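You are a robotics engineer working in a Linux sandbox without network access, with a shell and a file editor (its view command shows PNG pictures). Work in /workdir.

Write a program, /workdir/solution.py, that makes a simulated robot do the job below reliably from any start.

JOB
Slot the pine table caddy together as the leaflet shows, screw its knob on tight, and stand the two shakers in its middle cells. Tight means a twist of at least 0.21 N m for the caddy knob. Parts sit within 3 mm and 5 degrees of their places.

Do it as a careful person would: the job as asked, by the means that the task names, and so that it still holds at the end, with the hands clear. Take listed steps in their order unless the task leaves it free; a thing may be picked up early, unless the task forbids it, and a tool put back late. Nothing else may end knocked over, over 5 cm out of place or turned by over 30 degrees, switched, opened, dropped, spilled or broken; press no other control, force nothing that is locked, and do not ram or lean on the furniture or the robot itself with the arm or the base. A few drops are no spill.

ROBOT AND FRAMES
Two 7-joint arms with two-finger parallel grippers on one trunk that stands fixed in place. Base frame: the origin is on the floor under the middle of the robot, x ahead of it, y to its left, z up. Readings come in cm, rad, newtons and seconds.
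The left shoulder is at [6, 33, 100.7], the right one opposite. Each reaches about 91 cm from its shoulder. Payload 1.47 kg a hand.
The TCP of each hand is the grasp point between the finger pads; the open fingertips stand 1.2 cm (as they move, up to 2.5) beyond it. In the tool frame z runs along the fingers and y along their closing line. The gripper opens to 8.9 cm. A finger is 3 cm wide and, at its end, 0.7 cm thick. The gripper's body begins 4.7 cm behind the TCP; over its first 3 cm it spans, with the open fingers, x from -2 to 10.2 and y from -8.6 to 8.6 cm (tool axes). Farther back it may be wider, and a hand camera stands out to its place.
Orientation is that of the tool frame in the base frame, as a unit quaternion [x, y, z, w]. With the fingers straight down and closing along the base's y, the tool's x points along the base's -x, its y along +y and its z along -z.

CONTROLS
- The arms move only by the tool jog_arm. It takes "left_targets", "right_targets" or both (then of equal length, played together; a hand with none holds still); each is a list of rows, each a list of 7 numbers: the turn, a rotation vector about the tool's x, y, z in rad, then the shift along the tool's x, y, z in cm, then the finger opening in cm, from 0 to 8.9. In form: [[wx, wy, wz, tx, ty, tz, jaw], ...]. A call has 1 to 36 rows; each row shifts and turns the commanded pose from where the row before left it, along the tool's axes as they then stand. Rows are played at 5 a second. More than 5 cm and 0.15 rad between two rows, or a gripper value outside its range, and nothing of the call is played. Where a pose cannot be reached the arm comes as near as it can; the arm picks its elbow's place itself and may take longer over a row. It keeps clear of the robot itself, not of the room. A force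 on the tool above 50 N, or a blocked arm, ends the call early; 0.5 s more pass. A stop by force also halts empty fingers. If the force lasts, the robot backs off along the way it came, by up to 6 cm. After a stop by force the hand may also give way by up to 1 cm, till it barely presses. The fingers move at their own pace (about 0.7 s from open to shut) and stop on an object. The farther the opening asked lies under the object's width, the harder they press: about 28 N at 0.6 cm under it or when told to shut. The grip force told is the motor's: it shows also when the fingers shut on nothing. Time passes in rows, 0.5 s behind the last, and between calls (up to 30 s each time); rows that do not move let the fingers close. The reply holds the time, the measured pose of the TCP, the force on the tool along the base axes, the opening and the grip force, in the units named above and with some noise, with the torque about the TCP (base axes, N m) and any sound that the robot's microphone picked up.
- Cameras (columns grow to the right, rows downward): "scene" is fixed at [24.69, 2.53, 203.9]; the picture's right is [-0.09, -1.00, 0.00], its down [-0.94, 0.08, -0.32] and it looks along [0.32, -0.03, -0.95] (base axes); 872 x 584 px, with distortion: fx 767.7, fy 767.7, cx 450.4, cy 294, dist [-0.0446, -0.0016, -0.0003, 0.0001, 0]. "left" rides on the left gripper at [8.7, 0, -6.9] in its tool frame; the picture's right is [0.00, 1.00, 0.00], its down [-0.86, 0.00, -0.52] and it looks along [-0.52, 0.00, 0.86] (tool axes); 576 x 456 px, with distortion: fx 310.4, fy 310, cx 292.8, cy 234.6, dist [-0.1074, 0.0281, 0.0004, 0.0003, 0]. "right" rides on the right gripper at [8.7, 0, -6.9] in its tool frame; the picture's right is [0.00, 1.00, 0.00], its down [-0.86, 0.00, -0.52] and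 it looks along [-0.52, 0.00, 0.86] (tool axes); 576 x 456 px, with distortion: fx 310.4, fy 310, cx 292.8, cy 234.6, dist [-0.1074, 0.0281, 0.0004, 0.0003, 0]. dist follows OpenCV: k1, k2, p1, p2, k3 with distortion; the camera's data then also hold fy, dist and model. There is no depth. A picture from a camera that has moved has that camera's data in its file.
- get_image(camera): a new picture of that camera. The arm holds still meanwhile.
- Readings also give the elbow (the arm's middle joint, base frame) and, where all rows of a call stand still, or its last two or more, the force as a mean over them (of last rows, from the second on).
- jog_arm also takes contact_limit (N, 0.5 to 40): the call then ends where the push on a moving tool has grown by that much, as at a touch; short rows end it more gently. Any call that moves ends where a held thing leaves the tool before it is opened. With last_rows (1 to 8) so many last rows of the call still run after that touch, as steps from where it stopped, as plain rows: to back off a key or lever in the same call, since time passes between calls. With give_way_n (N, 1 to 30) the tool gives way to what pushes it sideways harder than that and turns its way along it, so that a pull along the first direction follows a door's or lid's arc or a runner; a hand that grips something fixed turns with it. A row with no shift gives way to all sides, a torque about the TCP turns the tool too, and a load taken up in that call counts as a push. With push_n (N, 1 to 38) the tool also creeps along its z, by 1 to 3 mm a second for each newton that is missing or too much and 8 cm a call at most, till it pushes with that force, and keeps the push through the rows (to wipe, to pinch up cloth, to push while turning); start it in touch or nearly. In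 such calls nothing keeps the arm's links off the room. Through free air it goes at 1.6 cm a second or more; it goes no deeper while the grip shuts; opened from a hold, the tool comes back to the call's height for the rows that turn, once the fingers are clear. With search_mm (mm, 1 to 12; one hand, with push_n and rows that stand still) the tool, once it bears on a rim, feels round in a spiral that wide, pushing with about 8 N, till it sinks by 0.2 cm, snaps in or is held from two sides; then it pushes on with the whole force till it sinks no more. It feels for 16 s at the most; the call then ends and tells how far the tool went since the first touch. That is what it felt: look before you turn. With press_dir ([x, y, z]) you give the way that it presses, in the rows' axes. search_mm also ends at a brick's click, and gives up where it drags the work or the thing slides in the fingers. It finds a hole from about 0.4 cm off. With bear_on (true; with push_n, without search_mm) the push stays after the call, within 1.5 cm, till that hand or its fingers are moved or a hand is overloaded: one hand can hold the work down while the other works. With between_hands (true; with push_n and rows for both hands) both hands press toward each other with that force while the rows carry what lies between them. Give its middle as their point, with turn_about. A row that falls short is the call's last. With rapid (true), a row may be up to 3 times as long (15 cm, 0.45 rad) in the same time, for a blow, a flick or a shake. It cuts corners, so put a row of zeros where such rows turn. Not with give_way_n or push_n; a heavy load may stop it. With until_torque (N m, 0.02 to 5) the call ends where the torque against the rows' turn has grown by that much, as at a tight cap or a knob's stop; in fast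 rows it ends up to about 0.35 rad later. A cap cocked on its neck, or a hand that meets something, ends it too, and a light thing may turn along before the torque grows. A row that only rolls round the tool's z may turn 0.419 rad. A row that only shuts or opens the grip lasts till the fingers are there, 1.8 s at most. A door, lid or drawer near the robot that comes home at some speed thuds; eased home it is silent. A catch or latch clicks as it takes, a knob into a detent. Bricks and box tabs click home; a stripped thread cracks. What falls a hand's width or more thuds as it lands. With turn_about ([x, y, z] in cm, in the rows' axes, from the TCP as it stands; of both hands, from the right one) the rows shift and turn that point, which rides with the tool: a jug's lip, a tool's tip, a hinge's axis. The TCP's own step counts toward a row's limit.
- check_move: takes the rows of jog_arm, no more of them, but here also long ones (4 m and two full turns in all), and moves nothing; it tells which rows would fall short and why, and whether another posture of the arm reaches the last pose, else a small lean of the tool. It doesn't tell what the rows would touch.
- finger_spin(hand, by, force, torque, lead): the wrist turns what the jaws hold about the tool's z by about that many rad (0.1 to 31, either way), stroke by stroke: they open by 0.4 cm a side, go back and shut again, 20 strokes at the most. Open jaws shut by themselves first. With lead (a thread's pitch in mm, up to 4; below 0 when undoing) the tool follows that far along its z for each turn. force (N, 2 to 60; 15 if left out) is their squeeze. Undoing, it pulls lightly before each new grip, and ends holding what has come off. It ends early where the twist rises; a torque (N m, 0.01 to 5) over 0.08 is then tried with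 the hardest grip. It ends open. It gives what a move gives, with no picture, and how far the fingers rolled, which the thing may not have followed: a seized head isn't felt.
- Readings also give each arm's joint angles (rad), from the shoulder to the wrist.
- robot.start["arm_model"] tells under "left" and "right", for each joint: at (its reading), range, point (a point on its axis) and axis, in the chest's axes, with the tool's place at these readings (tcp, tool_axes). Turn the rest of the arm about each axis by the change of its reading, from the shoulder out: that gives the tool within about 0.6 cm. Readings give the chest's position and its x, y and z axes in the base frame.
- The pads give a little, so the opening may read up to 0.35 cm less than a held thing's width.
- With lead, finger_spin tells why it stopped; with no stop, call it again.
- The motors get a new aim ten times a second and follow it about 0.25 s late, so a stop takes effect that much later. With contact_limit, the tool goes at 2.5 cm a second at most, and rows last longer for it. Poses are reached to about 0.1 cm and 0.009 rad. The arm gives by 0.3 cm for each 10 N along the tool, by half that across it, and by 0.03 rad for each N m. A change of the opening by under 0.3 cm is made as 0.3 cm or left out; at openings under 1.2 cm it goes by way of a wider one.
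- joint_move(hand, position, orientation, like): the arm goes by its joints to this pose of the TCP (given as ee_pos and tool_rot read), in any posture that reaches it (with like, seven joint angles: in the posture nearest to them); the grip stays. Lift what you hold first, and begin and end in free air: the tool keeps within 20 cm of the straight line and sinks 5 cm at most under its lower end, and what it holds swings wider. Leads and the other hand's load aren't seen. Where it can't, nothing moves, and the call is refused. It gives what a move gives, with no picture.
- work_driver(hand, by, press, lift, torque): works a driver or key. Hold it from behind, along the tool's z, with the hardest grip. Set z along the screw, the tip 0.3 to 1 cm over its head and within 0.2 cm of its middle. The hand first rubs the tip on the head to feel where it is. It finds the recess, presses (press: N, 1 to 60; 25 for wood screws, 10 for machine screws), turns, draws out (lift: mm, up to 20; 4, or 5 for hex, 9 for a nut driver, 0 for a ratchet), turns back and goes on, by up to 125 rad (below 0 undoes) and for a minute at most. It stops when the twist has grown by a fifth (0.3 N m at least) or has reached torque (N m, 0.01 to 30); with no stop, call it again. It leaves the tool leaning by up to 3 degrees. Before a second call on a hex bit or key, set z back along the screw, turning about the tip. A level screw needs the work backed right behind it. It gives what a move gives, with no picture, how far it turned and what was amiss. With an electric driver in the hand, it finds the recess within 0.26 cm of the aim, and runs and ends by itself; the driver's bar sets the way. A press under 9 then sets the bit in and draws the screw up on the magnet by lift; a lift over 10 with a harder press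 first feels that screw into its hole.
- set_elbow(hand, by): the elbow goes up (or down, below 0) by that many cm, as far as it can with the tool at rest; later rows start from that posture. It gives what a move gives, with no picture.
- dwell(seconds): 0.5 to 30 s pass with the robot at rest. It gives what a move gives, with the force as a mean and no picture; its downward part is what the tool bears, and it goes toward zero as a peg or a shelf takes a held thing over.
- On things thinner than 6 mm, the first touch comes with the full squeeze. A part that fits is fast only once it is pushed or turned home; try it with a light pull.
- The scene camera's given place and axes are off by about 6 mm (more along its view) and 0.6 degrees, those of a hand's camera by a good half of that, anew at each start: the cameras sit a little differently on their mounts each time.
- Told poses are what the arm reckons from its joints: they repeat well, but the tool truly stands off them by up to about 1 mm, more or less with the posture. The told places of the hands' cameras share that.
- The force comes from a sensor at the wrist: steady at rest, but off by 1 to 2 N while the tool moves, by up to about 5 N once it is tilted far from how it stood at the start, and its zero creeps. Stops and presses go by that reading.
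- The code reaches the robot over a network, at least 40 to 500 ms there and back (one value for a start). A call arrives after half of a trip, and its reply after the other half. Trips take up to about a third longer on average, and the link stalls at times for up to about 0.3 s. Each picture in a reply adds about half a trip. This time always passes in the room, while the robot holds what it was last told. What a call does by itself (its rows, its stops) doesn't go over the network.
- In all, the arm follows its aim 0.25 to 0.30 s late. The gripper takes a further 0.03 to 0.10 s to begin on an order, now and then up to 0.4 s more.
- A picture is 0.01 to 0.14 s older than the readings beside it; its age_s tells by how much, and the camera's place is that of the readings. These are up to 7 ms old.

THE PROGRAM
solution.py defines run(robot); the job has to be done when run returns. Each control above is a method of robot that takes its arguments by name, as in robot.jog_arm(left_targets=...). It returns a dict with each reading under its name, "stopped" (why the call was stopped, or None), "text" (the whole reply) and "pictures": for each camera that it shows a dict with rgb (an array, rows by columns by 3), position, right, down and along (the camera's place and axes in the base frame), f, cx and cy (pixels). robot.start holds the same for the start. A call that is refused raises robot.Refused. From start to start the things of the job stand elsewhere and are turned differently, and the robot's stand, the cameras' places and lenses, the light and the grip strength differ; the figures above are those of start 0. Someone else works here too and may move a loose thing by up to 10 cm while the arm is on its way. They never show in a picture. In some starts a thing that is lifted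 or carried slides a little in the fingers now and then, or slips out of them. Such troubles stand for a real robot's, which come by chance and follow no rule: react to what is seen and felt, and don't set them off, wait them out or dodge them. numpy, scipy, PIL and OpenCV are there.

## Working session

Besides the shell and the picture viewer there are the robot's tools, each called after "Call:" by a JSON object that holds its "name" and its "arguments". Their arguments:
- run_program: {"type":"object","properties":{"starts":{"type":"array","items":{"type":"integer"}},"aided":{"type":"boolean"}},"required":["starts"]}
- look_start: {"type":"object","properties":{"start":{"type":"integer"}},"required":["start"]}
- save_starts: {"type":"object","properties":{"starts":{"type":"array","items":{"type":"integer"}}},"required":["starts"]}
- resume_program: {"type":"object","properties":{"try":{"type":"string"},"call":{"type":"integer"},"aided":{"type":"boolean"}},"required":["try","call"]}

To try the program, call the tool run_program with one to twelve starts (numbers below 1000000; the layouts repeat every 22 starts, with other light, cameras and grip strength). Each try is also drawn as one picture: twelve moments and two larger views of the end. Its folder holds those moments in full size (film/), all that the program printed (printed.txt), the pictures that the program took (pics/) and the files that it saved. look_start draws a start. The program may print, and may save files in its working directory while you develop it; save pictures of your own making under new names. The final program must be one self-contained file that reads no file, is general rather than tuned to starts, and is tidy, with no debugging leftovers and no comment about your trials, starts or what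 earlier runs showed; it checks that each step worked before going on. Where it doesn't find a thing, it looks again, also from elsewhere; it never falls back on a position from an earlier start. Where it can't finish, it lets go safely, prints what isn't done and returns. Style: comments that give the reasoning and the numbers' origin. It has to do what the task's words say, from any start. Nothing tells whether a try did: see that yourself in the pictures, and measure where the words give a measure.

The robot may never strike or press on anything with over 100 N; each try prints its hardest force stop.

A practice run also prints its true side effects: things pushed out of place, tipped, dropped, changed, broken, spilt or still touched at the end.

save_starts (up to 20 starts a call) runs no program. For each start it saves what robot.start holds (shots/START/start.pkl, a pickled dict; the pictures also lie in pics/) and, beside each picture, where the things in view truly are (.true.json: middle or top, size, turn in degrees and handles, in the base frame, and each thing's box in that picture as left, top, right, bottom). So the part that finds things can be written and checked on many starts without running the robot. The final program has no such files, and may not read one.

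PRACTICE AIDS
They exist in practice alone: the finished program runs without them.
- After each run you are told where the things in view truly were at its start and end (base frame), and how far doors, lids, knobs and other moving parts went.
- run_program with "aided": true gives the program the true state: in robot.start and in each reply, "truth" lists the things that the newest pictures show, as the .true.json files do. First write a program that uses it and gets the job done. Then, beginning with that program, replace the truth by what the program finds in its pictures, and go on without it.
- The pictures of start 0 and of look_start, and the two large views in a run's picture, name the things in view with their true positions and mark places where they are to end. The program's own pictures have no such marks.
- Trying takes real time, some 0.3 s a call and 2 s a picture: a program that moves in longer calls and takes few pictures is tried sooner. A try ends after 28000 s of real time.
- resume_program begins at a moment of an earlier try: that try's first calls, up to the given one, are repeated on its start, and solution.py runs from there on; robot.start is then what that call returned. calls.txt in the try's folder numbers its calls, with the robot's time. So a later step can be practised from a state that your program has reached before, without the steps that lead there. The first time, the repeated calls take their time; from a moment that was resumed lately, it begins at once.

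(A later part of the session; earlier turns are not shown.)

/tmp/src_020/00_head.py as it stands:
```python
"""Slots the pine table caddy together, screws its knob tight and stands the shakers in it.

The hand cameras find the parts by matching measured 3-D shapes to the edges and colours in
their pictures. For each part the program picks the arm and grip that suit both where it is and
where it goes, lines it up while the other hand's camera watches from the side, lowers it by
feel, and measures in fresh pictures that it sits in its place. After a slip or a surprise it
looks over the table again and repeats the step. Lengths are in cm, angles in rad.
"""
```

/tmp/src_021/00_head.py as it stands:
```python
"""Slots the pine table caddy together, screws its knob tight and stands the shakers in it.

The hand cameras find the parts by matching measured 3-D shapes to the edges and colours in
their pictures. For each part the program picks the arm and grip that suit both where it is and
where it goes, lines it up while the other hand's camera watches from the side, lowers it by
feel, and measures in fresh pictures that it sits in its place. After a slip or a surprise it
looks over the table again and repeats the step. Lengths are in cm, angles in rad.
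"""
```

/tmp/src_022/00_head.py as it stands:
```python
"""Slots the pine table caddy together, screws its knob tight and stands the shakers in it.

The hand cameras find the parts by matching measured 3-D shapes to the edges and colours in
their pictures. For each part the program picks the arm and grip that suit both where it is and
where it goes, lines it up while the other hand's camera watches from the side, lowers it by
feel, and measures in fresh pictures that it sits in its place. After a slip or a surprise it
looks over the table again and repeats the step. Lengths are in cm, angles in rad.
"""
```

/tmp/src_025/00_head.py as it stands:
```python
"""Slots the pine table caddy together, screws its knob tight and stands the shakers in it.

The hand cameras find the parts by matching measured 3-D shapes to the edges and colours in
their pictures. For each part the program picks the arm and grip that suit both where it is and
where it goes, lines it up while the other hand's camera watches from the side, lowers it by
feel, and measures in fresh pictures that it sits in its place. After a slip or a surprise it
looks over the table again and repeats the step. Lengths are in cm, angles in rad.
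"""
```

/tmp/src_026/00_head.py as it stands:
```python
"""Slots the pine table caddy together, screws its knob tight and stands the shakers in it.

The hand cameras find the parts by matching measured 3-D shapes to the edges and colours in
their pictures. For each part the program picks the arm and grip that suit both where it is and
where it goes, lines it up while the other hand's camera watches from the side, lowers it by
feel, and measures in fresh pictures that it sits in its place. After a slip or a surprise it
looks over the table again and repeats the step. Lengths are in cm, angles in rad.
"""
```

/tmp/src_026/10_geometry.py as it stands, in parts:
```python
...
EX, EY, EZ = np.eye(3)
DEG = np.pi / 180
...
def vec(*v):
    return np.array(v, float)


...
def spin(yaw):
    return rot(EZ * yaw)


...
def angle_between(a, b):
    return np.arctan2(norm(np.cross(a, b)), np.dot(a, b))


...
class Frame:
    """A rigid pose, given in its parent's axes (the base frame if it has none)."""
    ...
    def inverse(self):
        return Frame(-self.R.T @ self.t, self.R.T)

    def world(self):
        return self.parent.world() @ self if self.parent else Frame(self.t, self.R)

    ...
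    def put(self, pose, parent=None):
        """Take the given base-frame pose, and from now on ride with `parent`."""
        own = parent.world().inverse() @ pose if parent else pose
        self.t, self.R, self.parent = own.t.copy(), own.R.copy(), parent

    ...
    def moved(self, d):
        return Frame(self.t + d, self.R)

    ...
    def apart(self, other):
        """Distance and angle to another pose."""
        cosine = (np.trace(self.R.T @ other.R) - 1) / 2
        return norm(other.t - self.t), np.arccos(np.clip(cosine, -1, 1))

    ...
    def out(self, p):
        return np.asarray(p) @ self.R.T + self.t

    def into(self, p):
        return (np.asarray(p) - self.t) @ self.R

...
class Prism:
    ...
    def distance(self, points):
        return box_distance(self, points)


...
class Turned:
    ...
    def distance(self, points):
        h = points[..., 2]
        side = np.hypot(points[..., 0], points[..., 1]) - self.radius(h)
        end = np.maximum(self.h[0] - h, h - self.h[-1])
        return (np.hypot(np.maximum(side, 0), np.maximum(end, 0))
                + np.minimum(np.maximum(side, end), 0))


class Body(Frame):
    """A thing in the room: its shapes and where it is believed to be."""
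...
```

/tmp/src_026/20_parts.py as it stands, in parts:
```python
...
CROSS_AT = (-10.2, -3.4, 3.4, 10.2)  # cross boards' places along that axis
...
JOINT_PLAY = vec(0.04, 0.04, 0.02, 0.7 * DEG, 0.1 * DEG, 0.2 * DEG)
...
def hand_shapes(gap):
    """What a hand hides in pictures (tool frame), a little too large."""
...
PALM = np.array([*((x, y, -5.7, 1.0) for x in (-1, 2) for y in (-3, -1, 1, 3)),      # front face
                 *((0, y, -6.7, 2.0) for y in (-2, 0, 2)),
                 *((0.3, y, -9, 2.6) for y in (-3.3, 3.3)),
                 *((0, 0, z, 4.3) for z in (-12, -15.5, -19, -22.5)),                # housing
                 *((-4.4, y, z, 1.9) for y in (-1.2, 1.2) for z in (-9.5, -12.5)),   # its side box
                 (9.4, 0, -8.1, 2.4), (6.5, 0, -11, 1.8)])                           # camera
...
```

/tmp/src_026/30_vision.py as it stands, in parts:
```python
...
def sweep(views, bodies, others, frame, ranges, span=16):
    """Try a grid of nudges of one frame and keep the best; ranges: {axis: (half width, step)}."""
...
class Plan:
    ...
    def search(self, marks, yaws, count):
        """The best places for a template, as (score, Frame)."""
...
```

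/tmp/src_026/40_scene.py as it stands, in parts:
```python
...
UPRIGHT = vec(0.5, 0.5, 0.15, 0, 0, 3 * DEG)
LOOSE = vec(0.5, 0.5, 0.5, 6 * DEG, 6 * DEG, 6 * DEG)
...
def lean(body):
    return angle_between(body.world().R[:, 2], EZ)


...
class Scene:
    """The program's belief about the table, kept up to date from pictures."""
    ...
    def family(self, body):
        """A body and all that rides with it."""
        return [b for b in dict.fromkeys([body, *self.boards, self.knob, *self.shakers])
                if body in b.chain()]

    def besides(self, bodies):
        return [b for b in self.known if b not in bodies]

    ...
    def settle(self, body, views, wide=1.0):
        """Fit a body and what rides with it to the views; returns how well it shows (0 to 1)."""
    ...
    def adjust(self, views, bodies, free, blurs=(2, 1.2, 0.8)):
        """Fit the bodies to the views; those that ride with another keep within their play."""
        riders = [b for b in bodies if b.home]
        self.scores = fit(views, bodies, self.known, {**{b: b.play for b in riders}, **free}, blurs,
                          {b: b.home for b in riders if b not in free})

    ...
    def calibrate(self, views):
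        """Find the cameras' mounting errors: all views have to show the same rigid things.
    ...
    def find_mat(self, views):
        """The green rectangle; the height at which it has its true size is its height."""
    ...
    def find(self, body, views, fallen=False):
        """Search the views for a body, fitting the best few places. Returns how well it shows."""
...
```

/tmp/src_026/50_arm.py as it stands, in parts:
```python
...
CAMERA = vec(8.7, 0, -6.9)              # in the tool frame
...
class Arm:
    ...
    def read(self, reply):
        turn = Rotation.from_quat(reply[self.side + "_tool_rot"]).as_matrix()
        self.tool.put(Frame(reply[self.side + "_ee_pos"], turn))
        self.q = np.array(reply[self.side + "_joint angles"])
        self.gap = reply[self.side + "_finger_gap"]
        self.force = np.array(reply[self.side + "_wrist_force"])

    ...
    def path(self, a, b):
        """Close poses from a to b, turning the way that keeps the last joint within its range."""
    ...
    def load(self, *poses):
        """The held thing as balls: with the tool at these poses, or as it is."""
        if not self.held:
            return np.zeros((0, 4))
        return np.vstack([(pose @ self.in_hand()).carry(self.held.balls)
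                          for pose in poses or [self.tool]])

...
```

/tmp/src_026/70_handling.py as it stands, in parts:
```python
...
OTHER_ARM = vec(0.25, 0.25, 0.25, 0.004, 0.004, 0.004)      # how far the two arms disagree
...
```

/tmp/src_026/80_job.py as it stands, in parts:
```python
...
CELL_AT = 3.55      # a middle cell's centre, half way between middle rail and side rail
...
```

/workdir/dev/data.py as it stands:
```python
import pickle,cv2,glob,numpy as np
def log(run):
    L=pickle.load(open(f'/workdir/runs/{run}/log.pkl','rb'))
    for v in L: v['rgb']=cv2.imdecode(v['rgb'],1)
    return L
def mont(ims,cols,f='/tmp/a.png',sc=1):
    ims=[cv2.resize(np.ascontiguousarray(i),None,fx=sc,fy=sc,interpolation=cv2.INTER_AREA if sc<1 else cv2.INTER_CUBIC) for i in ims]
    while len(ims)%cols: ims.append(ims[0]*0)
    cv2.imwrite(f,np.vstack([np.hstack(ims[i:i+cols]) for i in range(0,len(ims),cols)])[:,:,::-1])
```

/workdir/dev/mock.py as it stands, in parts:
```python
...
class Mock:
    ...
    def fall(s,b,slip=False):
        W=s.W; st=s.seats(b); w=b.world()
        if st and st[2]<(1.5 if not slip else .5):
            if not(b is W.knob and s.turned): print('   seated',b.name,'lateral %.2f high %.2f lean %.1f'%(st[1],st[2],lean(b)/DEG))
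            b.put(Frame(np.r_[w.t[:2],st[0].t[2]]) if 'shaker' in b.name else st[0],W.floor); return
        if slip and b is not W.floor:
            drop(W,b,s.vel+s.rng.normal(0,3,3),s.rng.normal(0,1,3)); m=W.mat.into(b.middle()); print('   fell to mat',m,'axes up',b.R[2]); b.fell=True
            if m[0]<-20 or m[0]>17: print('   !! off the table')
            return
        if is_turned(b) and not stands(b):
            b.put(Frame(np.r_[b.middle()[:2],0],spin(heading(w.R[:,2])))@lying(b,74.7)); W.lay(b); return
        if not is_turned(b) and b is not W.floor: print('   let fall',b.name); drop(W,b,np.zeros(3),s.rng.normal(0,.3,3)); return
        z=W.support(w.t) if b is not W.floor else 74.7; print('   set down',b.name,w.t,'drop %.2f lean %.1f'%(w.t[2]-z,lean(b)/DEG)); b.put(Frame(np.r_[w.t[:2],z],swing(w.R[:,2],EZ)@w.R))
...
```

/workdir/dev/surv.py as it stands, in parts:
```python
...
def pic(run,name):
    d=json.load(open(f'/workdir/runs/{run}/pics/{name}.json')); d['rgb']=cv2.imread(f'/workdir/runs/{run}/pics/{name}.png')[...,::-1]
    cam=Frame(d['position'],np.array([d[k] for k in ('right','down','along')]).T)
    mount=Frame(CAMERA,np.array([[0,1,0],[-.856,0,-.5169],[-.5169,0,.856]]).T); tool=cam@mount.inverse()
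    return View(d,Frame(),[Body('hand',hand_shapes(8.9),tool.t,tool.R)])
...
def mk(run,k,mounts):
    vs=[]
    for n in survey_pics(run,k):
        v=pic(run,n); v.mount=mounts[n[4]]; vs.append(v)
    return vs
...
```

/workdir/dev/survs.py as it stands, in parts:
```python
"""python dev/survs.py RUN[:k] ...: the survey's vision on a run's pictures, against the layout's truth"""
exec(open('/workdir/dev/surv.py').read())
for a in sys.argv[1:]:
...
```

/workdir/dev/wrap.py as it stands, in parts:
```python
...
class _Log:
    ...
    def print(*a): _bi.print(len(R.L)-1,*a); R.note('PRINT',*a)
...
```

View /tmp/o.png

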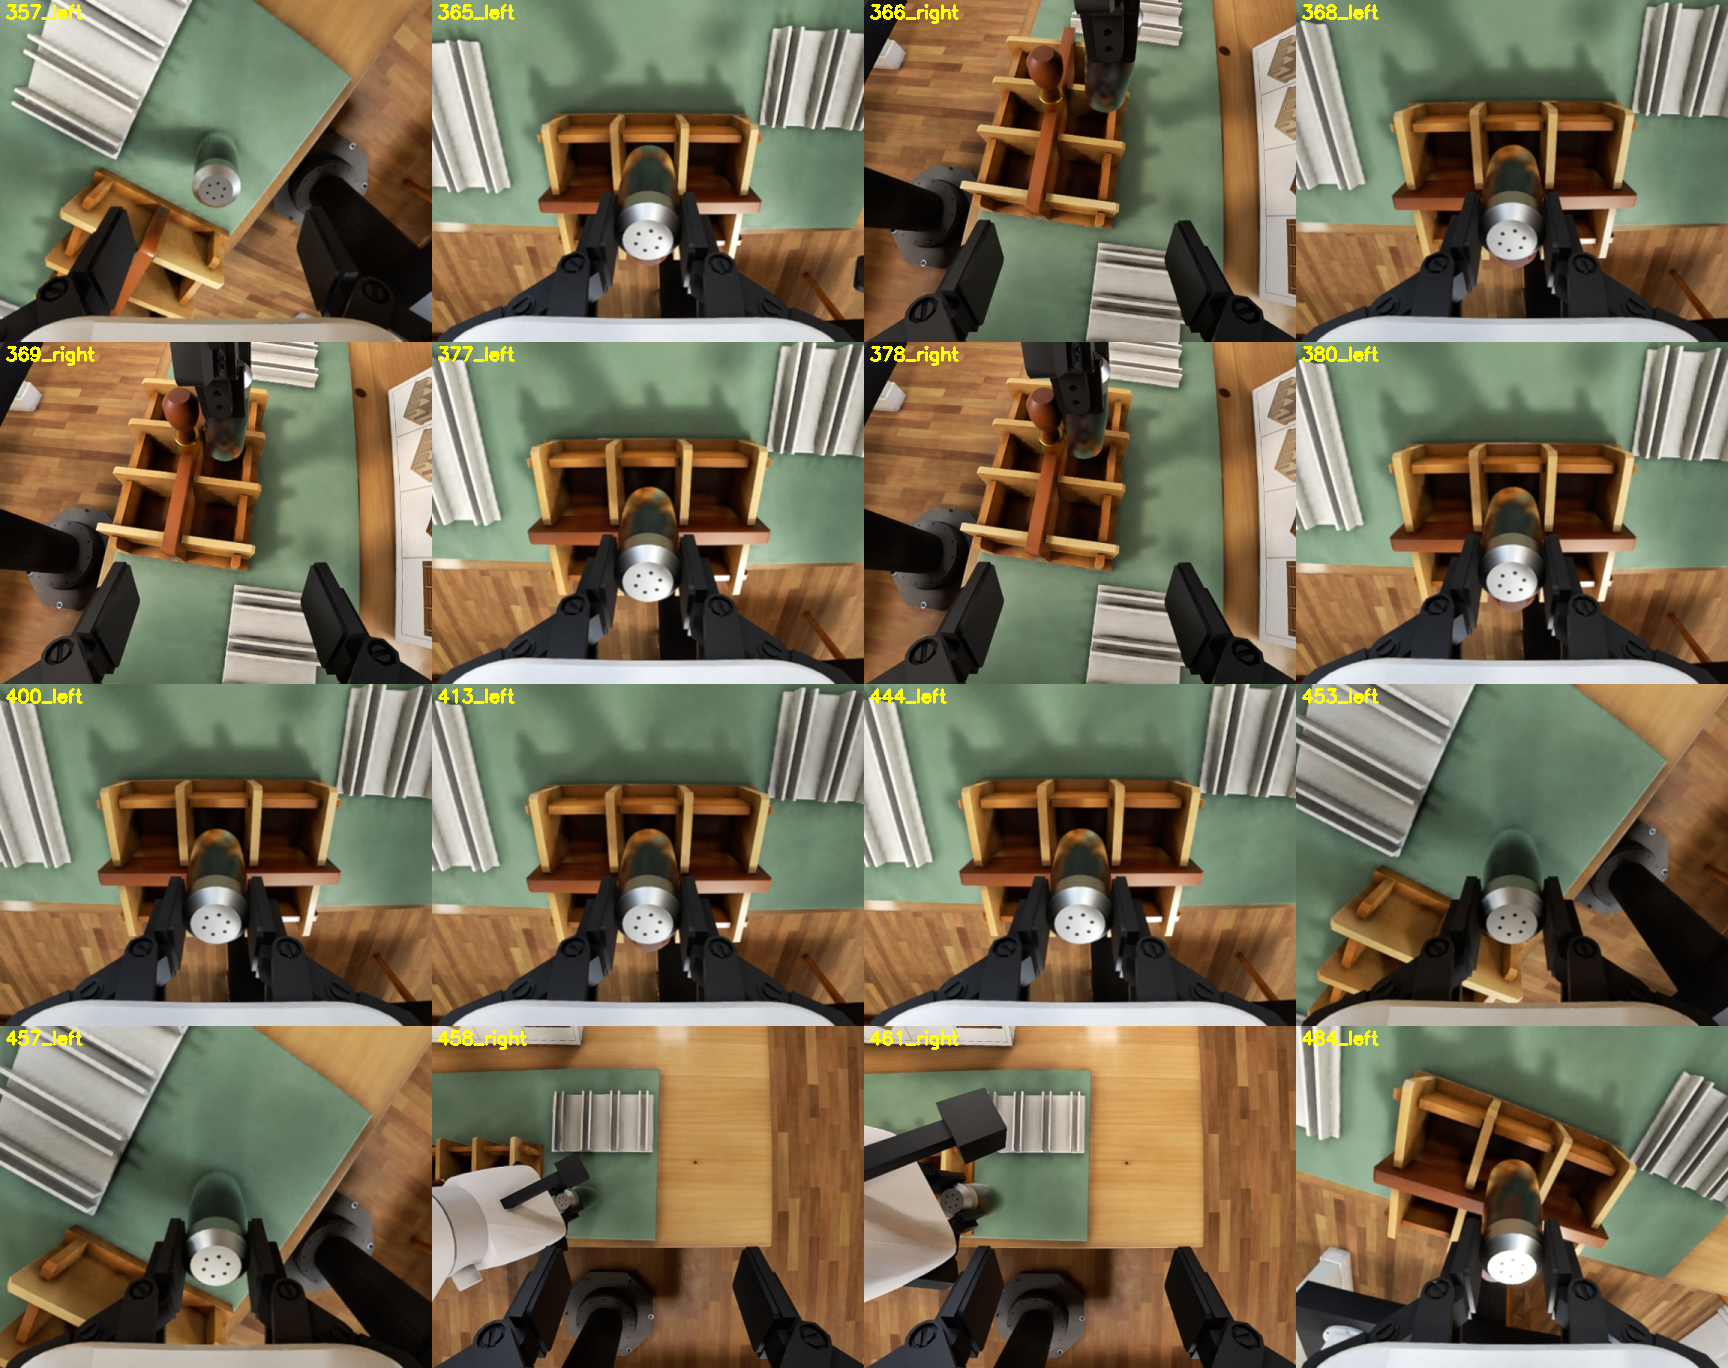

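```bash
cd /workdir; cat > /tmp/t.py <<'EOF'
exec(open('/workdir/dev/surv.py').read())
MOUNT=Frame(CAMERA,np.array([[0,1,0],[-.856,0,-.5169],[-.5169,0,.856]]).T)
def study(run,pairs,fl):
    mounts={'l':Frame(),'r':Frame()}; s=Scene(); views=mk(run,0,mounts)
    s.find_mat(views[:2]); [s.find(b,views[:2]) for b in (s.floor,s.long_rack,s.short_rack)]; s.calibrate(views)
    top=s.top(); s.floor.put(Frame((fl[0],fl[1],top),spin((fl[2]+180)*DEG)))
    seats=[Frame((0,y,.4)) for y in (-6.8,6.8)]+[Frame((0,0,1.4))]+[Frame((x,0,1.4),spin(np.pi/2)) for x in CROSS_AT]+[Frame((0,0,8.6))]
    for b,p in zip([*s.boards,s.knob],seats): b.put(s.floor@p,s.floor); b.home=p; b.play=JOINT_PLAY
    s.known=[s.mat,*s.family(s.floor)]
    for own,side in pairs:
        vs=[pic(run,n) for n in (own,side)]
        for v,n in zip(vs,(own,side)): v.mount=mounts[n[4]]
        tool=vs[0].told@MOUNT.inverse(); vs[0].blockers=[Body('hand',hand_shapes(3.4),tool.t,tool.R)]; vs[1].blockers+=vs[0].blockers
        sh=s.shakers[0]; sh.put(Frame(tool.out((0,0,1.4))-8.5*EZ)); s.known=s.besides([sh])+[sh]
        sc=s.settle(s.floor,vs[:1]); sweep(vs[1:],s.family(s.floor),s.known,vs[1].slack,{0:(.8,.1),1:(.8,.1),2:(.4,.4)},20); s.adjust(vs,s.family(s.floor),{s.floor:UPRIGHT,vs[1].slack:OTHER_ARM})
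        sweep(vs,[sh],s.known,sh,{0:(1,.1),1:(.5,.1),2:(1,.1)},24); s.adjust(vs,[sh],{sh:LOOSE*[1,1,1,1,1,0]})
        seat=s.floor.out((0,-CELL_AT,1.4)); end=tool.moved(seat-sh.t)
        room=(s.knob.distance(end.out(PALM[:,:3]))-PALM[:,3]); 
        print(own,'floor',s.floor.t,'%.2f'%sc,'shaker %.2f'%s.scores[sh][0],'lean %.1f'%(lean(sh)/DEG),'top in tool',tool.into(sh.out(9.6*EZ)),'tilt %.1f'%(angle_between(tool.R[:,2],-EZ)/DEG),'foot-seat',sh.t-seat,'knob top in tool at seat',end.into(s.knob.world().out(7.2*EZ)),'room %.2f'%room.min())
study('027_start137',[('368_left','369_right'),('380_left','381_right'),('390_left','391_right'),('413_left','414_right'),('484_left','485_right')],(60.9,10.9,-91))
EOF
python /tmp/t.py
```

```text
368_left floor [60.79 10.96 74.63] 0.67 shaker 0.69 lean 0.1 top in tool [0.29 0.02 0.25] tilt 7.8 foot-seat [0.45 0.04 7.76] knob top in tool at seat [-2.54  0.16 -4.98] room 0.21
380_left floor [60.8  10.98 74.64] 0.69 shaker 0.69 lean 0.1 top in tool [0.3  0.02 0.23] tilt 7.7 foot-seat [ 0.41 -0.04  7.63] knob top in tool at seat [-2.56  0.11 -5.  ] room 0.22
390_left floor [60.81 10.96 74.63] 0.68 shaker 0.68 lean 0.2 top in tool [0.3  0.03 0.24] tilt 7.6 foot-seat [ 0.45 -0.03  7.69] knob top in tool at seat [-2.6   0.13 -4.99] room 0.25
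413_left floor [60.82 10.95 74.63] 0.67 shaker 0.64 lean 0.3 top in tool [0.31 0.02 0.23] tilt 7.5 foot-seat [ 0.4  -0.01  7.76] knob top in tool at seat [-2.6   0.13 -5.  ] room 0.25
484_left floor [60.82 10.94 74.65] 0.70 shaker 0.65 lean 0.4 top in tool [-0.12  0.01  0.52] tilt 0.4 foot-seat [0.46 0.03 7.65] knob top in tool at seat [-3.41 -1.21 -4.27] room 1.10
```

```bash
cd /workdir; cat > /tmp/t.py <<'EOF'
exec(open('/workdir/dev/surv.py').read())
MOUNT=Frame(CAMERA,np.array([[0,1,0],[-.856,0,-.5169],[-.5169,0,.856]]).T)
rows=[]
for run in sorted(r for r in os.listdir('/workdir/runs') if r[:3] in ('019','021','025','026','027') and '_start' in r):
    fs=sorted(glob.glob(f'/workdir/runs/{run}/pics/*.json'),key=lambda f:int(os.path.basename(f).split('_')[0]))
    T=[]
    for f in fs:
        d=json.load(open(f))
        if 'scene' in f or 'position' not in d: continue
        T.append((os.path.basename(f)[:-5],Frame(d['position'],np.array([d[k] for k in ('right','down','along')]).T)@MOUNT.inverse()))
    out=[]
    for i,(n,t) in enumerate(T[:-1]):
        if i>0.6*len(T) and 93.2<t.t[2]<94.4 and int(T[i+1][0].split('_')[0])==int(n.split('_')[0])+1 and t.R[2,2]<-0.8:
            out.append((n,t))
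    seen=[]
    for n,t in out:
        if any(np.all(np.less(t.apart(p),(1.2,3*DEG))) for p in seen): continue
        seen.append(t); far=t.t[0]>63.6 if not seen[:-1] else t.t[0]>seen[0].t[0]-3
        far= True if len(seen)==1 else far
        tilt=angle_between(t.R[:,2],-EZ); top=t.out((0,0,1.4))+1.1*EZ     # shaker's top
        k=t.into(top+vec(-3.55 if far else 3.55,0,4.8))
        rows.append((run,n,'far' if far else 'near',tilt/DEG,k))
for r in sorted(rows,key=lambda r:-round(r[3]/8)): 
    if r[3]>4: print(r[0],r[1],r[2],'%.0f'%r[3],r[4])
print(sum(r[3]<=4 for r in rows),'upright'); print(np.array(sorted(tuple(r[4].round(1)) for r in rows if r[3]<=4))[::6])
EOF
python /tmp/t.py
```

```text
019_start69 249_left far 30 [ 2.21  3.44 -4.14]
021_start93 462_left near 16 [ 5.04  0.18 -3.29]
021_start95 384_left near 16 [ 5.06  0.19 -3.27]
025_start105 437_right near 16 [ 5.    0.21 -3.33]
026_start117 394_left near 16 [ 5.07  0.29 -3.25]
027_start127 391_right near 16 [ 5.03  0.29 -3.29]
027_start134 406_right near 16 [ 4.97  0.55 -3.33]
019_start66 216_left far 10 [ 1.04  3.59 -4.38]
019_start66 349_left far 8 [-2.73  0.38 -4.91]
019_start66 352_left far 7 [-2.64  0.91 -4.89]
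019_start66 355_left far 7 [-2.51  1.31 -4.88]
019_start66 379_right near 8 [ 4.33  0.36 -3.94]
019_start67 345_left far 8 [-2.72  0.26 -4.92]
019_start67 348_left far 8 [-2.67  0.62 -4.92]
019_start68 247_left far 10 [ 1.05  3.44 -4.47]
019_start68 380_left far 9 [-2.62  0.12 -4.97]
019_start68 386_left far 9 [-2.64 -0.14 -4.96]
019_start68 408_left near 8 [ 4.29  0.03 -3.98]
019_start68 412_left near 8 [ 4.29  0.21 -3.98]
019_start69 397_left far 8 [-2.55 -1.01 -4.92]
019_start69 400_left far 8 [-2.61 -0.88 -4.91]
019_start69 427_left near 8 [ 4.27  0.39 -3.99]
019_start69 430_left near 8 [ 4.24  0.82 -3.97]
019_start70 389_right far 8 [-2.7  -0.3  -4.93]
019_start70 437_right near 8 [ 4.33  0.03 -3.95]
019_start70 440_right near 8 [ 4.33 -0.25 -3.95]
019_start72 342_left far 8 [-2.66  0.25 -4.94]
019_start72 345_left far 8 [-2.59  0.76 -4.93]
019_start72 349_left far 8 [-2.56  1.04 -4.91]
019_start72 375_right near 8 [ 4.36 -0.02 -3.93]
019_start72 378_right near 9 [ 4.39 -0.28 -3.89]
019_start73 390_left far 8 [-2.71 -0.15 -4.93]
019_start73 393_left far 8 [-2.7   0.16 -4.93]
019_start73 420_left near 8 [ 4.35  0.35 -3.92]
019_start73 424_left near 8 [ 4.36 -0.04 -3.93]
019_start74 223_left far 10 [ 1.03  3.56 -4.4 ]
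019_start74 342_right far 8 [-2.7  -0.07 -4.93]
019_start74 345_right far 8 [-2.67 -0.53 -4.93]
019_start74 370_right near 8 [ 4.36  0.26 -3.92]
019_start74 373_right near 8 [ 4.34  0.47 -3.93]
019_start75 422_left near 8 [ 4.36  0.1  -3.92]
019_start75 425_left near 8 [ 4.34 -0.1  -3.94]
019_start75 428_left near 8 [ 4.32 -0.33 -3.95]
019_start76 264_left far 10 [ 1.12  3.53 -4.4 ]
019_start76 393_left far 8 [-2.7  -0.22 -4.93]
019_start76 416_left near 7 [ 4.27  0.21 -3.99]
019_start76 419_left near 8 [ 4.22  0.83 -3.98]
019_start76 422_left near 8 [ 4.26  0.63 -3.98]
019_start77 372_left far 8 [-2.72 -0.22 -4.92]
019_start77 395_right near 9 [ 4.41  0.41 -3.87]
021_start100 409_left far 8 [-2.67  0.31 -4.94]
021_start100 436_right near 8 [ 4.32  0.34 -3.95]
021_start101 553_right near 9 [ 4.38  0.28 -3.9 ]
021_start90 488_left far 8 [-2.68 -0.07 -4.94]
021_start90 494_left far 8 [-2.7   0.36 -4.92]
021_start91 384_left far 8 [-2.65  0.17 -4.95]
021_start91 387_left far 8 [-2.63  0.5  -4.94]
021_start91 451_right near 8 [ 4.36  0.05 -3.93]
021_start91 454_right near 9 [ 4.42 -0.14 -3.88]
021_start91 457_right near 9 [ 4.36 -0.38 -3.92]
021_start92 437_left far 8 [-2.71  0.28 -4.92]
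021_start92 462_right near 8 [ 4.34 -0.08 -3.94]
021_start93 431_left far 8 [-2.66 -0.1  -4.95]
021_start93 434_left far 8 [-2.66  0.22 -4.95]
021_start94 431_left far 8 [-2.67  0.38 -4.93]
021_start94 434_left far 8 [-2.6   0.84 -4.92]
021_start94 437_left far 8 [-2.41  1.37 -4.9 ]
021_start94 502_right near 9 [ 4.39 -0.15 -3.9 ]
021_start94 505_right near 9 [ 4.38  0.02 -3.91]
021_start94 508_right near 9 [ 4.38  0.26 -3.91]
021_start95 357_left far 8 [-2.65  0.43 -4.94]
021_start96 412_right far 8 [-2.66  0.38 -4.94]
021_start96 419_right far 8 [-2.6   0.97 -4.9 ]
021_start96 445_right near 8 [ 4.37 -0.29 -3.91]
021_start98 476_left near 9 [ 4.39 -0.1  -3.91]
021_start98 479_left near 8 [ 4.34  0.18 -3.94]
021_start99 378_left far 8 [-2.67  0.17 -4.95]
021_start99 384_left far 8 [-2.68  0.41 -4.93]
021_start99 412_right near 8 [ 4.28  0.55 -3.96]
025_start102 346_left far 9 [-2.64  0.11 -4.96]
025_start102 373_right near 8 [ 4.32  0.56 -3.93]
025_start103 460_right near 8 [ 4.35 -0.12 -3.93]
025_start104 402_left far 8 [-2.65  0.08 -4.96]
025_start104 431_right near 9 [ 4.38  0.18 -3.91]
025_start105 393_left far 8 [-2.71  0.17 -4.93]
025_start106 352_left far 8 [-2.71  0.17 -4.93]
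025_start106 377_right near 8 [ 4.32  0.27 -3.95]
025_start108 338_left far 8 [-2.66  0.05 -4.95]
025_start108 362_right near 8 [ 4.3   0.19 -3.98]
025_start109 355_left far 8 [-2.71  0.08 -4.93]
025_start109 382_right near 8 [ 4.36  0.24 -3.92]
025_start110 362_left far 8 [-2.68  0.07 -4.94]
025_start110 388_right near 8 [ 4.35  0.25 -3.94]
025_start111 347_left far 8 [-2.7  -0.12 -4.93]
025_start111 388_right near 8 [ 4.29  0.07 -3.98]
025_start112 379_left far 8 [-2.71  0.06 -4.93]
025_start112 404_right near 8 [ 4.35  0.23 -3.93]
025_start113 415_left far 8 [-2.7  -0.11 -4.93]
025_start113 440_right near 9 [ 4.39  0.01 -3.91]
026_start114 385_left far 8 [-2.72  0.07 -4.93]
026_start114 411_right near 8 [ 4.35  0.09 -3.94]
026_start115 379_left far 8 [-2.7  -0.03 -4.93]
026_start115 402_left near 8 [ 4.32  0.27 -3.95]
026_start116 393_left far 8 [-2.65 -0.01 -4.95]
026_start116 420_right near 8 [ 4.35  0.06 -3.94]
026_start117 366_left far 8 [-2.69  0.01 -4.94]
026_start118 358_right far 9 [-2.63 -0.08 -4.96]
026_start118 384_right near 8 [ 4.32  0.21 -3.96]
026_start119 397_left near 8 [ 4.35  0.1  -3.94]
026_start120 399_left near 8 [ 4.33 -0.15 -3.95]
026_start121 348_left far 8 [-2.68  0.   -4.94]
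026_start121 375_right near 8 [ 4.38  0.18 -3.91]
026_start122 358_left far 8 [-2.7  -0.05 -4.93]
026_start123 481_right near 9 [ 4.38  0.3  -3.9 ]
026_start124 371_right near 8 [ 4.26  0.7  -3.97]
026_start125 396_right near 9 [ 4.4   0.3  -3.89]
027_start126 370_left far 8 [-2.7   0.14 -4.93]
027_start126 396_right near 8 [ 4.36  0.29 -3.92]
027_start127 364_left far 8 [-2.72  0.13 -4.93]
027_start128 352_left far 8 [-2.68  0.22 -4.94]
027_start128 377_right near 9 [ 4.4  0.1 -3.9]
027_start129 351_left far 8 [-2.71 -0.08 -4.93]
027_start129 376_right near 8 [ 4.34  0.47 -3.93]
027_start130 341_left far 8 [-2.68  0.07 -4.94]
027_start130 367_right near 8 [ 4.32  0.36 -3.95]
027_start131 354_left far 8 [-2.71  0.02 -4.93]
027_start131 382_right near 8 [ 4.36  0.34 -3.92]
027_start132 379_left far 8 [-2.74  0.04 -4.92]
027_start132 402_right near 8 [ 4.33  0.33 -3.95]
027_start133 393_left far 8 [-2.66  0.04 -4.95]
027_start133 432_right near 9 [ 4.39  0.09 -3.91]
027_start134 379_left far 8 [-2.7   0.1  -4.93]
027_start135 359_left far 9 [-2.64 -0.1  -4.96]
027_start135 385_right near 8 [ 4.37 -0.1  -3.92]
027_start136 379_left far 8 [-2.74  0.13 -4.92]
027_start136 402_right near 8 [ 4.33  0.43 -3.94]
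027_start137 368_left far 8 [-2.72  0.1  -4.92]
027_start137 505_left near 8 [ 4.33 -0.36 -3.95]
45 upright
[[-3.6 -0.5 -4.5]
 [-3.6  0.3 -4.5]
 [-3.5 -0.  -4.5]
 [ 0.8 -3.4 -4.5]
 [ 1.  -3.4 -4.5]
 [ 1.  -3.4 -4.5]
 [ 1.1 -3.4 -4.5]
 [ 1.2 -3.4 -4.5]]
```

```bash
cd /workdir; cat dev/wrap.py | head -70; sed -n 1,25p dev/replay.py; tail -42 runs/019_start73/trace.txt | cut -c1-220
```

```text
# ---- DEV LOGGING
import pickle as _pk, traceback as _tb, time as _time, builtins as _bi
CAP=1300
class _Log:
    def __init__(s, robot):
        s.r=robot; s.start=robot.start; s.Refused=robot.Refused; s.L=[('start',{},s.pack(robot.start))]; s.f=open('trace.txt','w'); s.t=0
    def pack(s,d):
        d=dict(d); d['pictures']={k:dict(p,rgb=cv2.imencode('.png',np.asarray(p['rgb']))[1]) for k,p in (d.get('pictures') or {}).items()}; return d
    def note(s,*a): _bi.print(len(s.L)-1,'t%.0f'%s.t,*a,file=s.f,flush=True)
    def __getattr__(s,name):
        def call(**k):
            if s.t>CAP: raise SystemError('CAP')
            who='>'.join(f.name for f in _tb.extract_stack()[:-1] if f.name not in ('run','_run','attempt','call','play','<module>','<listcomp>') and 'solution' in f.filename)
            try: r=getattr(s.r,name)(**k)
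            except s.Refused as e:
                s.L.append((name,k,str(e))); s.note(name,'REFUSED',e); raise
            s.L.append((name,k,s.pack(r if name=='get_image' else dict(r,pictures=None)))); s.t=r.get('time',s.t)
            h=k.get('hand') or k.get('camera') or ('left' if 'left_targets' in k else 'right')
            if name=='get_image': s.note('pic',h[0],who); return r
            f=lambda v:' '.join('%.2f'%x for x in v)
            s.note(name[:3],h[0],who,{a:b for a,b in k.items() if a in('contact_limit','until_torque','push_n')} or '','p',f(r[h+'_ee_pos']),'g',r[h+'_finger_gap'],'F',f(r[h+'_wrist_force']),'Tz',r[h+'_torque'][2],'q',f(r[h+'_joint angles']),'STOP '+r['stopped'][:50] if r['stopped'] else '',*[l for l in r['text'].split('\n') if 'sound' in l.lower() or 'heard' in l.lower()])
            return r
        return call
_run=run
def run(robot):
    global print
    R=_Log(robot)
    def print(*a): _bi.print(len(R.L)-1,*a); R.note('PRINT',*a)
    att=Job.attempt
    def attempt(self,name,step):
        ok=att(self,name,step); R.note('==',name,ok); return ok
    Job.attempt=attempt
    try: _run(R)
    except Exception: _bi.print(_tb.format_exc()[-1500:])
    finally:
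        _pk.dump(R.L,open('log.pkl','wb')); _bi.print('time',R.t,'calls',len(R.L))
"""exec this; job,R=replay('016_start0',upto) runs the *current or logged* program on logged replies till call `upto` is asked for"""
import sys,glob,pickle,os,time
os.environ['OMP_NUM_THREADS']=os.environ['OPENBLAS_NUM_THREADS']='1'
sys.path.insert(0,'/workdir/dev')
from data import mont
class Stop(BaseException): pass
class Rep:
    class Refused(Exception): pass
    def __init__(s,run,upto):
        s.L=pickle.load(open(glob.glob(f'/workdir/runs/{run}/log.pkl')[0],'rb')); s.n=0; s.upto=upto; s.start=s.un(s.L[0][2]); s.truth={}; s.dumps={}
    def un(s,d):
        import cv2
        d=dict(d); d['pictures']={k:dict(p,rgb=cv2.imdecode(p['rgb'],1)) for k,p in d['pictures'].items()}; return d
    def __getattr__(s,name):
        def call(**k):
            if s.n+1>=min(s.upto,len(s.L)) or s.L[s.n+1][0]!=name:
                f=sys._getframe(); s.stack={}
                while f: s.stack.setdefault(f.f_code.co_name,dict(f.f_locals)); f=f.f_back
                print('stop at',s.n+1,name); raise Stop
            if s.n+1 in s.dumps: s.dumps[s.n+1]()
            s.n+=1; r=s.L[s.n][2]
            if isinstance(r,str): raise s.Refused(r)
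            if name=='get_image': s.seen=r.get('truth')
            return s.un(r)
        return call
350 t671 jog l place_shaker>bring>fit_in>line_up>go>move  p 66.68 11.61 93.76 g 3.49 F -0.70 -1.80 -0.80 Tz 0.04 q 0.45 0.53 -0.13 1.45 0.03 1.05 0.31 
351 t671 pic l place_shaker>bring>fit_in>line_up>sight_caddy>look>look
352 t671 pic r place_shaker>bring>fit_in>line_up>sight_caddy>look>look
353 t674 jog l place_shaker>bring>fit_in>line_up>go>move  p 66.54 11.51 93.81 g 3.49 F -0.60 -1.80 -0.80 Tz 0.03 q 0.48 0.52 -0.15 1.45 0.02 1.05 0.42 
354 t679 jog l place_shaker>bring>fit_in>lower>feel>move {'contact_limit': 5} p 66.60 11.53 86.81 g 3.49 F -0.50 -1.80 -0.40 Tz 0.04 q 0.47 0.59 -0.14 1.55 0.03 0.88 0.43 
355 t680 jog l place_shaker>bring>fit_in>go>move  p 66.18 11.51 86.80 g 3.49 F -0.30 -1.50 -0.80 Tz 0.03 q 0.47 0.59 -0.14 1.55 0.03 0.89 0.43 
356 t682 jog l place_shaker>bring>fit_in>lower>feel>move {'contact_limit': 5} p 66.16 11.59 86.03 g 3.49 F 0.40 -1.00 3.00 Tz 0.07 q 0.47 0.59 -0.14 1.58 0.03 0.85 0.43 
357 t684 jog l place_shaker>bring>fit_in>release>move  p 66.08 11.56 90.98 g 4.67 F -0.40 -1.90 0.20 Tz 0.03 q 0.47 0.53 -0.14 1.53 0.02 0.96 0.43 
358 t685 jog l place_shaker>bring>fit_in>release>set_jaw  p 66.08 11.56 90.96 g 8.9 F -0.50 -1.90 0.20 Tz 0.03 q 0.47 0.53 -0.14 1.53 0.02 0.96 0.43 
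359 t685 pic l place_shaker>bring>fit_in>verify>sight_caddy>look>look
360 t685 pic r place_shaker>bring>fit_in>verify>sight_caddy>look>look
360 t685 == stand shaker 1 in its cell True
361 t691 jog r place_shaker>bring>fit_in>take>travel>free_way>make_way>withdraw>travel>go>move  p 49.84 -48.96 100.79 g 8.9 F -0.10 -0.20 0.40 Tz -0.01 q -0.31 -0.22 -0.03 2.24 -0.01 0.87 0.02 
362 t695 jog l place_shaker>bring>fit_in>take>travel>go>move  p 59.23 -5.65 93.95 g 8.9 F -0.80 -1.70 0.20 Tz 0.05 q 0.50 0.58 0.15 1.36 -0.03 1.08 -0.42 
363 t696 jog l place_shaker>bring>fit_in>take>travel>go>move  p 59.19 -5.69 89.70 g 8.9 F -0.80 -1.50 0.50 Tz 0.05 q 0.50 0.61 0.15 1.43 -0.04 0.98 -0.40 
364 t696 pic l place_shaker>bring>fit_in>take>look>look
365 t698 jog l place_shaker>bring>fit_in>take>close_on>go>move  p 59.09 -5.67 89.71 g 5.79 F -0.70 -1.50 0.40 Tz 0.04 q 0.50 0.61 0.15 1.44 -0.03 0.97 -0.42 
366 t701 jog l place_shaker>bring>fit_in>take>close_on>move {'contact_limit': 6} p 59.03 -5.65 84.59 g 5.79 F -0.50 -1.50 0.40 Tz 0.03 q 0.50 0.67 0.15 1.49 -0.04 0.86 -0.41 
367 t703 jog l place_shaker>bring>fit_in>take>close_on>set_jaw  p 59.05 -5.65 84.62 g 3.49 F -0.30 -1.20 0.70 Tz 0.03 q 0.50 0.67 0.15 1.49 -0.04 0.86 -0.41 
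368 t704 jog l place_shaker>bring>fit_in>take>go>move  p 59.12 -5.66 87.11 g 3.49 F -0.90 -1.40 -1.30 Tz 0.03 q 0.50 0.64 0.15 1.47 -0.04 0.92 -0.41 
369 t708 jog l place_shaker>bring>fit_in>travel>go>move  p 57.08 11.41 95.48 g 3.49 F -0.50 -2.10 -1.00 Tz 0.04 q 0.48 0.20 -0.06 1.86 -0.05 0.96 0.46 
370 t712 jog r place_shaker>bring>fit_in>post_watcher>travel>go>move  p 53.81 -2.96 99.08 g 8.9 F 0.20 -0.40 0.70 Tz 0.02 q 0.45 0.03 -0.00 2.13 0.87 0.63 -1.41 
371 t712 pic l place_shaker>bring>fit_in>line_up>sight_caddy>look>look
372 t712 pic r place_shaker>bring>fit_in>line_up>sight_caddy>look>look
373 t715 jog l place_shaker>bring>fit_in>line_up>go>move  p 58.49 11.46 93.77 g 3.49 F -0.80 -1.40 -0.60 Tz 0.04 q 0.48 0.26 -0.07 1.84 -0.06 0.92 0.53 
374 t715 pic l place_shaker>bring>fit_in>line_up>sight_caddy>look>look
375 t715 pic r place_shaker>bring>fit_in>line_up>sight_caddy>look>look
376 t719 jog l place_shaker>bring>fit_in>line_up>go>move  p 58.43 11.53 93.88 g 3.49 F -0.50 -1.90 -0.80 Tz 0.05 q 0.45 0.24 -0.05 1.85 -0.03 0.90 0.38 
377 t719 pic l place_shaker>bring>fit_in>line_up>sight_caddy>look>look
378 t719 pic r place_shaker>bring>fit_in>line_up>sight_caddy>look>look
379 t722 jog l place_shaker>bring>fit_in>line_up>go>move  p 58.55 11.49 93.80 g 3.49 F -0.70 -2.00 -0.60 Tz 0.03 q 0.45 0.26 -0.06 1.84 -0.03 0.92 0.38 
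380 t726 jog l place_shaker>bring>fit_in>lower>feel>move {'contact_limit': 5} p 58.53 11.60 86.77 g 3.49 F -0.60 -1.70 -0.60 Tz 0.05 q 0.49 0.34 -0.10 1.94 -0.01 0.72 0.37 
381 t727 jog l place_shaker>bring>fit_in>go>move  p 58.96 11.49 86.81 g 3.49 F -0.20 -1.60 -0.90 Tz 0.04 q 0.48 0.36 -0.10 1.91 0.00 0.74 0.36 
382 t729 jog l place_shaker>bring>fit_in>lower>feel>move {'contact_limit': 5} p 58.96 11.47 86.00 g 3.49 F -0.30 -1.90 2.20 Tz 0.04 q 0.49 0.37 -0.10 1.92 -0.01 0.72 0.37 
383 t732 jog l place_shaker>bring>fit_in>release>move  p 58.93 11.47 91.01 g 5.89 F -0.30 -1.60 0.60 Tz 0.04 q 0.49 0.30 -0.10 1.87 -0.02 0.84 0.37 
384 t733 jog l place_shaker>bring>fit_in>release>set_jaw  p 58.93 11.46 91.01 g 8.9 F -0.40 -1.70 0.60 Tz 0.04 q 0.49 0.30 -0.10 1.87 -0.02 0.84 0.37 
385 t733 pic l place_shaker>bring>fit_in>verify>sight_caddy>look>look
386 t733 pic r place_shaker>bring>fit_in>verify>sight_caddy>look>look
386 t733 == stand shaker 2 in its cell True
387 t737 jog l finish>withdraw>travel>go>move  p 49.92 49.07 100.54 g 8.9 F -0.50 -1.90 0.30 Tz 0.05 q 0.11 -0.24 -0.43 2.24 -0.14 0.86 0.10 
388 t740 jog r finish>withdraw>travel>go>move  p 50.03 -49.07 100.73 g 8.9 F 0.30 -0.20 0.30 Tz -0.01 q -0.27 -0.21 -0.07 2.23 -0.02 0.87 0.02 
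388 t740 PRINT The caddy is done.
```

```bash
cd /workdir; python - <<'EOF'
import glob,re
for f in sorted(glob.glob('/workdir/runs/0[12][019]_start*/trace.txt')):
    L=open(f).read().split('\n'); out=[]
    for i,l in enumerate(L):
        if 'place_shaker' in l and 'fit_in>release>move' in l:
            def pf(l):
                m=re.search(r' p (\S+) (\S+) (\S+) g \S+ F (\S+) (\S+) (\S+)',l); return [float(x) for x in m.groups()]
            j=i-1
            while 'lower' in L[j]: j-=1
            a,b=pf(L[j]),pf(L[i-1])
            out.append('x%.1f down %.2f dF %.1f %.1f %.1f %s'%(b[0],a[2]-b[2],b[3]-a[3],b[4]-a[4],b[5]-a[5],'STOP' if 'STOP' in L[i-1] else '    '))
    print(f.split('/')[3],' | '.join(out))
EOF
```

```text
019_start66 x65.9 down 0.68 dF 0.5 -0.8 0.4 STOP | x58.9 down 0.57 dF 0.1 -0.2 1.5 STOP
019_start67 x66.9 down 0.68 dF -0.8 0.1 1.4 STOP | x58.8 down 0.85 dF 0.0 -0.2 1.6 STOP
019_start68 x65.7 down 0.48 dF -0.5 0.1 1.6 STOP | x58.8 down 0.72 dF 0.3 0.4 0.8 STOP
019_start69 x60.0 down 0.49 dF 0.1 -0.2 1.0 STOP | x53.3 down 0.76 dF 0.2 0.0 1.4 STOP
019_start70 x63.6 down 0.83 dF -0.2 0.4 3.1      | x56.6 down 0.78 dF 0.1 0.0 1.7 STOP
019_start71 
019_start72 x65.2 down 0.51 dF -0.6 0.8 1.9 STOP | x58.2 down 0.67 dF -0.6 -0.8 3.6     
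019_start73 x66.2 down 0.77 dF 0.7 0.5 3.8      | x59.0 down 0.81 dF -0.1 -0.3 3.1     
019_start74 x65.3 down 0.78 dF -0.9 -0.6 3.9      | x58.1 down 0.70 dF -0.2 -0.3 1.2 STOP
019_start75 x65.3 down 0.71 dF -0.7 0.0 4.2      | x58.0 down 0.62 dF 0.2 0.3 1.4 STOP
019_start76 x65.0 down 0.73 dF 0.0 -0.3 1.3 STOP | x58.0 down 0.81 dF -0.1 0.2 1.1 STOP
019_start77 x65.3 down 0.63 dF 0.0 -0.1 1.0 STOP | x58.2 down 0.67 dF -0.7 -1.1 4.1     
020_start78 x65.3 down 0.74 dF -1.3 0.4 4.3      | x58.0 down 0.78 dF -0.5 -0.7 4.3     
020_start79 x64.7 down 0.69 dF -0.9 0.6 3.9      | x57.3 down 0.72 dF 0.3 0.5 1.2 STOP
020_start80 x65.2 down 0.40 dF 0.2 -0.5 0.3 STOP | x58.2 down 0.74 dF 0.0 -0.3 4.1     
020_start81 
020_start82 x65.9 down 0.59 dF -0.2 0.4 1.5 STOP | x59.1 down 0.86 dF -0.3 -0.9 3.7     
020_start83 
020_start84 x66.6 down 0.67 dF -0.7 0.5 3.9      | x59.5 down 0.68 dF 0.2 -0.1 1.8 STOP
020_start85 
020_start86 x65.5 down 0.71 dF -0.5 0.2 -0.9 STOP | x65.5 down 0.75 dF 0.2 0.1 1.4 STOP | x58.2 down 0.71 dF -1.2 -0.6 4.1     
020_start87 
020_start88 x66.3 down 0.69 dF 0.1 -0.1 1.2 STOP | x59.3 down 0.72 dF -0.2 -0.4 3.4     
020_start89 
021_start100 x65.2 down 0.72 dF -0.5 0.4 3.7      | x57.8 down 0.57 dF 0.2 -0.6 4.7     
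021_start101 x64.8 down 0.78 dF -0.1 0.2 1.1 STOP | x64.8 down 0.76 dF -1.2 1.0 4.3      | x64.9 down 0.80 dF -1.4 0.7 3.7      | x57.4 down 0.63 dF 0.0 0.0 1.5 STOP
021_start90 x65.8 down 0.65 dF -0.4 0.2 4.3     
021_start91 x65.1 down 0.81 dF -1.3 0.6 3.7      | x57.8 down 0.69 dF -0.4 -0.8 4.7     
021_start92 x63.7 down 0.73 dF 0.0 0.2 0.6 STOP | x56.6 down 0.77 dF 0.6 -0.5 4.5     
021_start93 x64.4 down 0.70 dF -0.4 -0.1 1.2 STOP | x57.1 down 0.70 dF -1.1 0.3 3.6     
021_start94 x65.2 down 0.68 dF 0.2 0.5 -0.3 STOP | x64.8 down 0.77 dF -1.1 0.2 4.1      | x57.6 down 0.69 dF 0.0 -1.3 4.3     
021_start95 x66.3 down 0.75 dF 0.0 0.4 1.4 STOP | x58.9 down 0.76 dF -0.7 0.6 4.1     
021_start96 x65.4 down 0.76 dF 0.0 0.2 4.0      | x58.1 down 0.62 dF -0.8 -1.0 4.0     
021_start97 
021_start98 x65.2 down 0.73 dF -1.0 0.5 3.9      | x65.2 down 0.77 dF -1.2 0.3 4.0      | x57.7 down 0.63 dF -1.2 0.6 4.0     
021_start99 x65.7 down 0.71 dF -0.1 0.2 1.5 STOP | x58.6 down 0.64 dF 0.0 0.1 1.8 STOP
```

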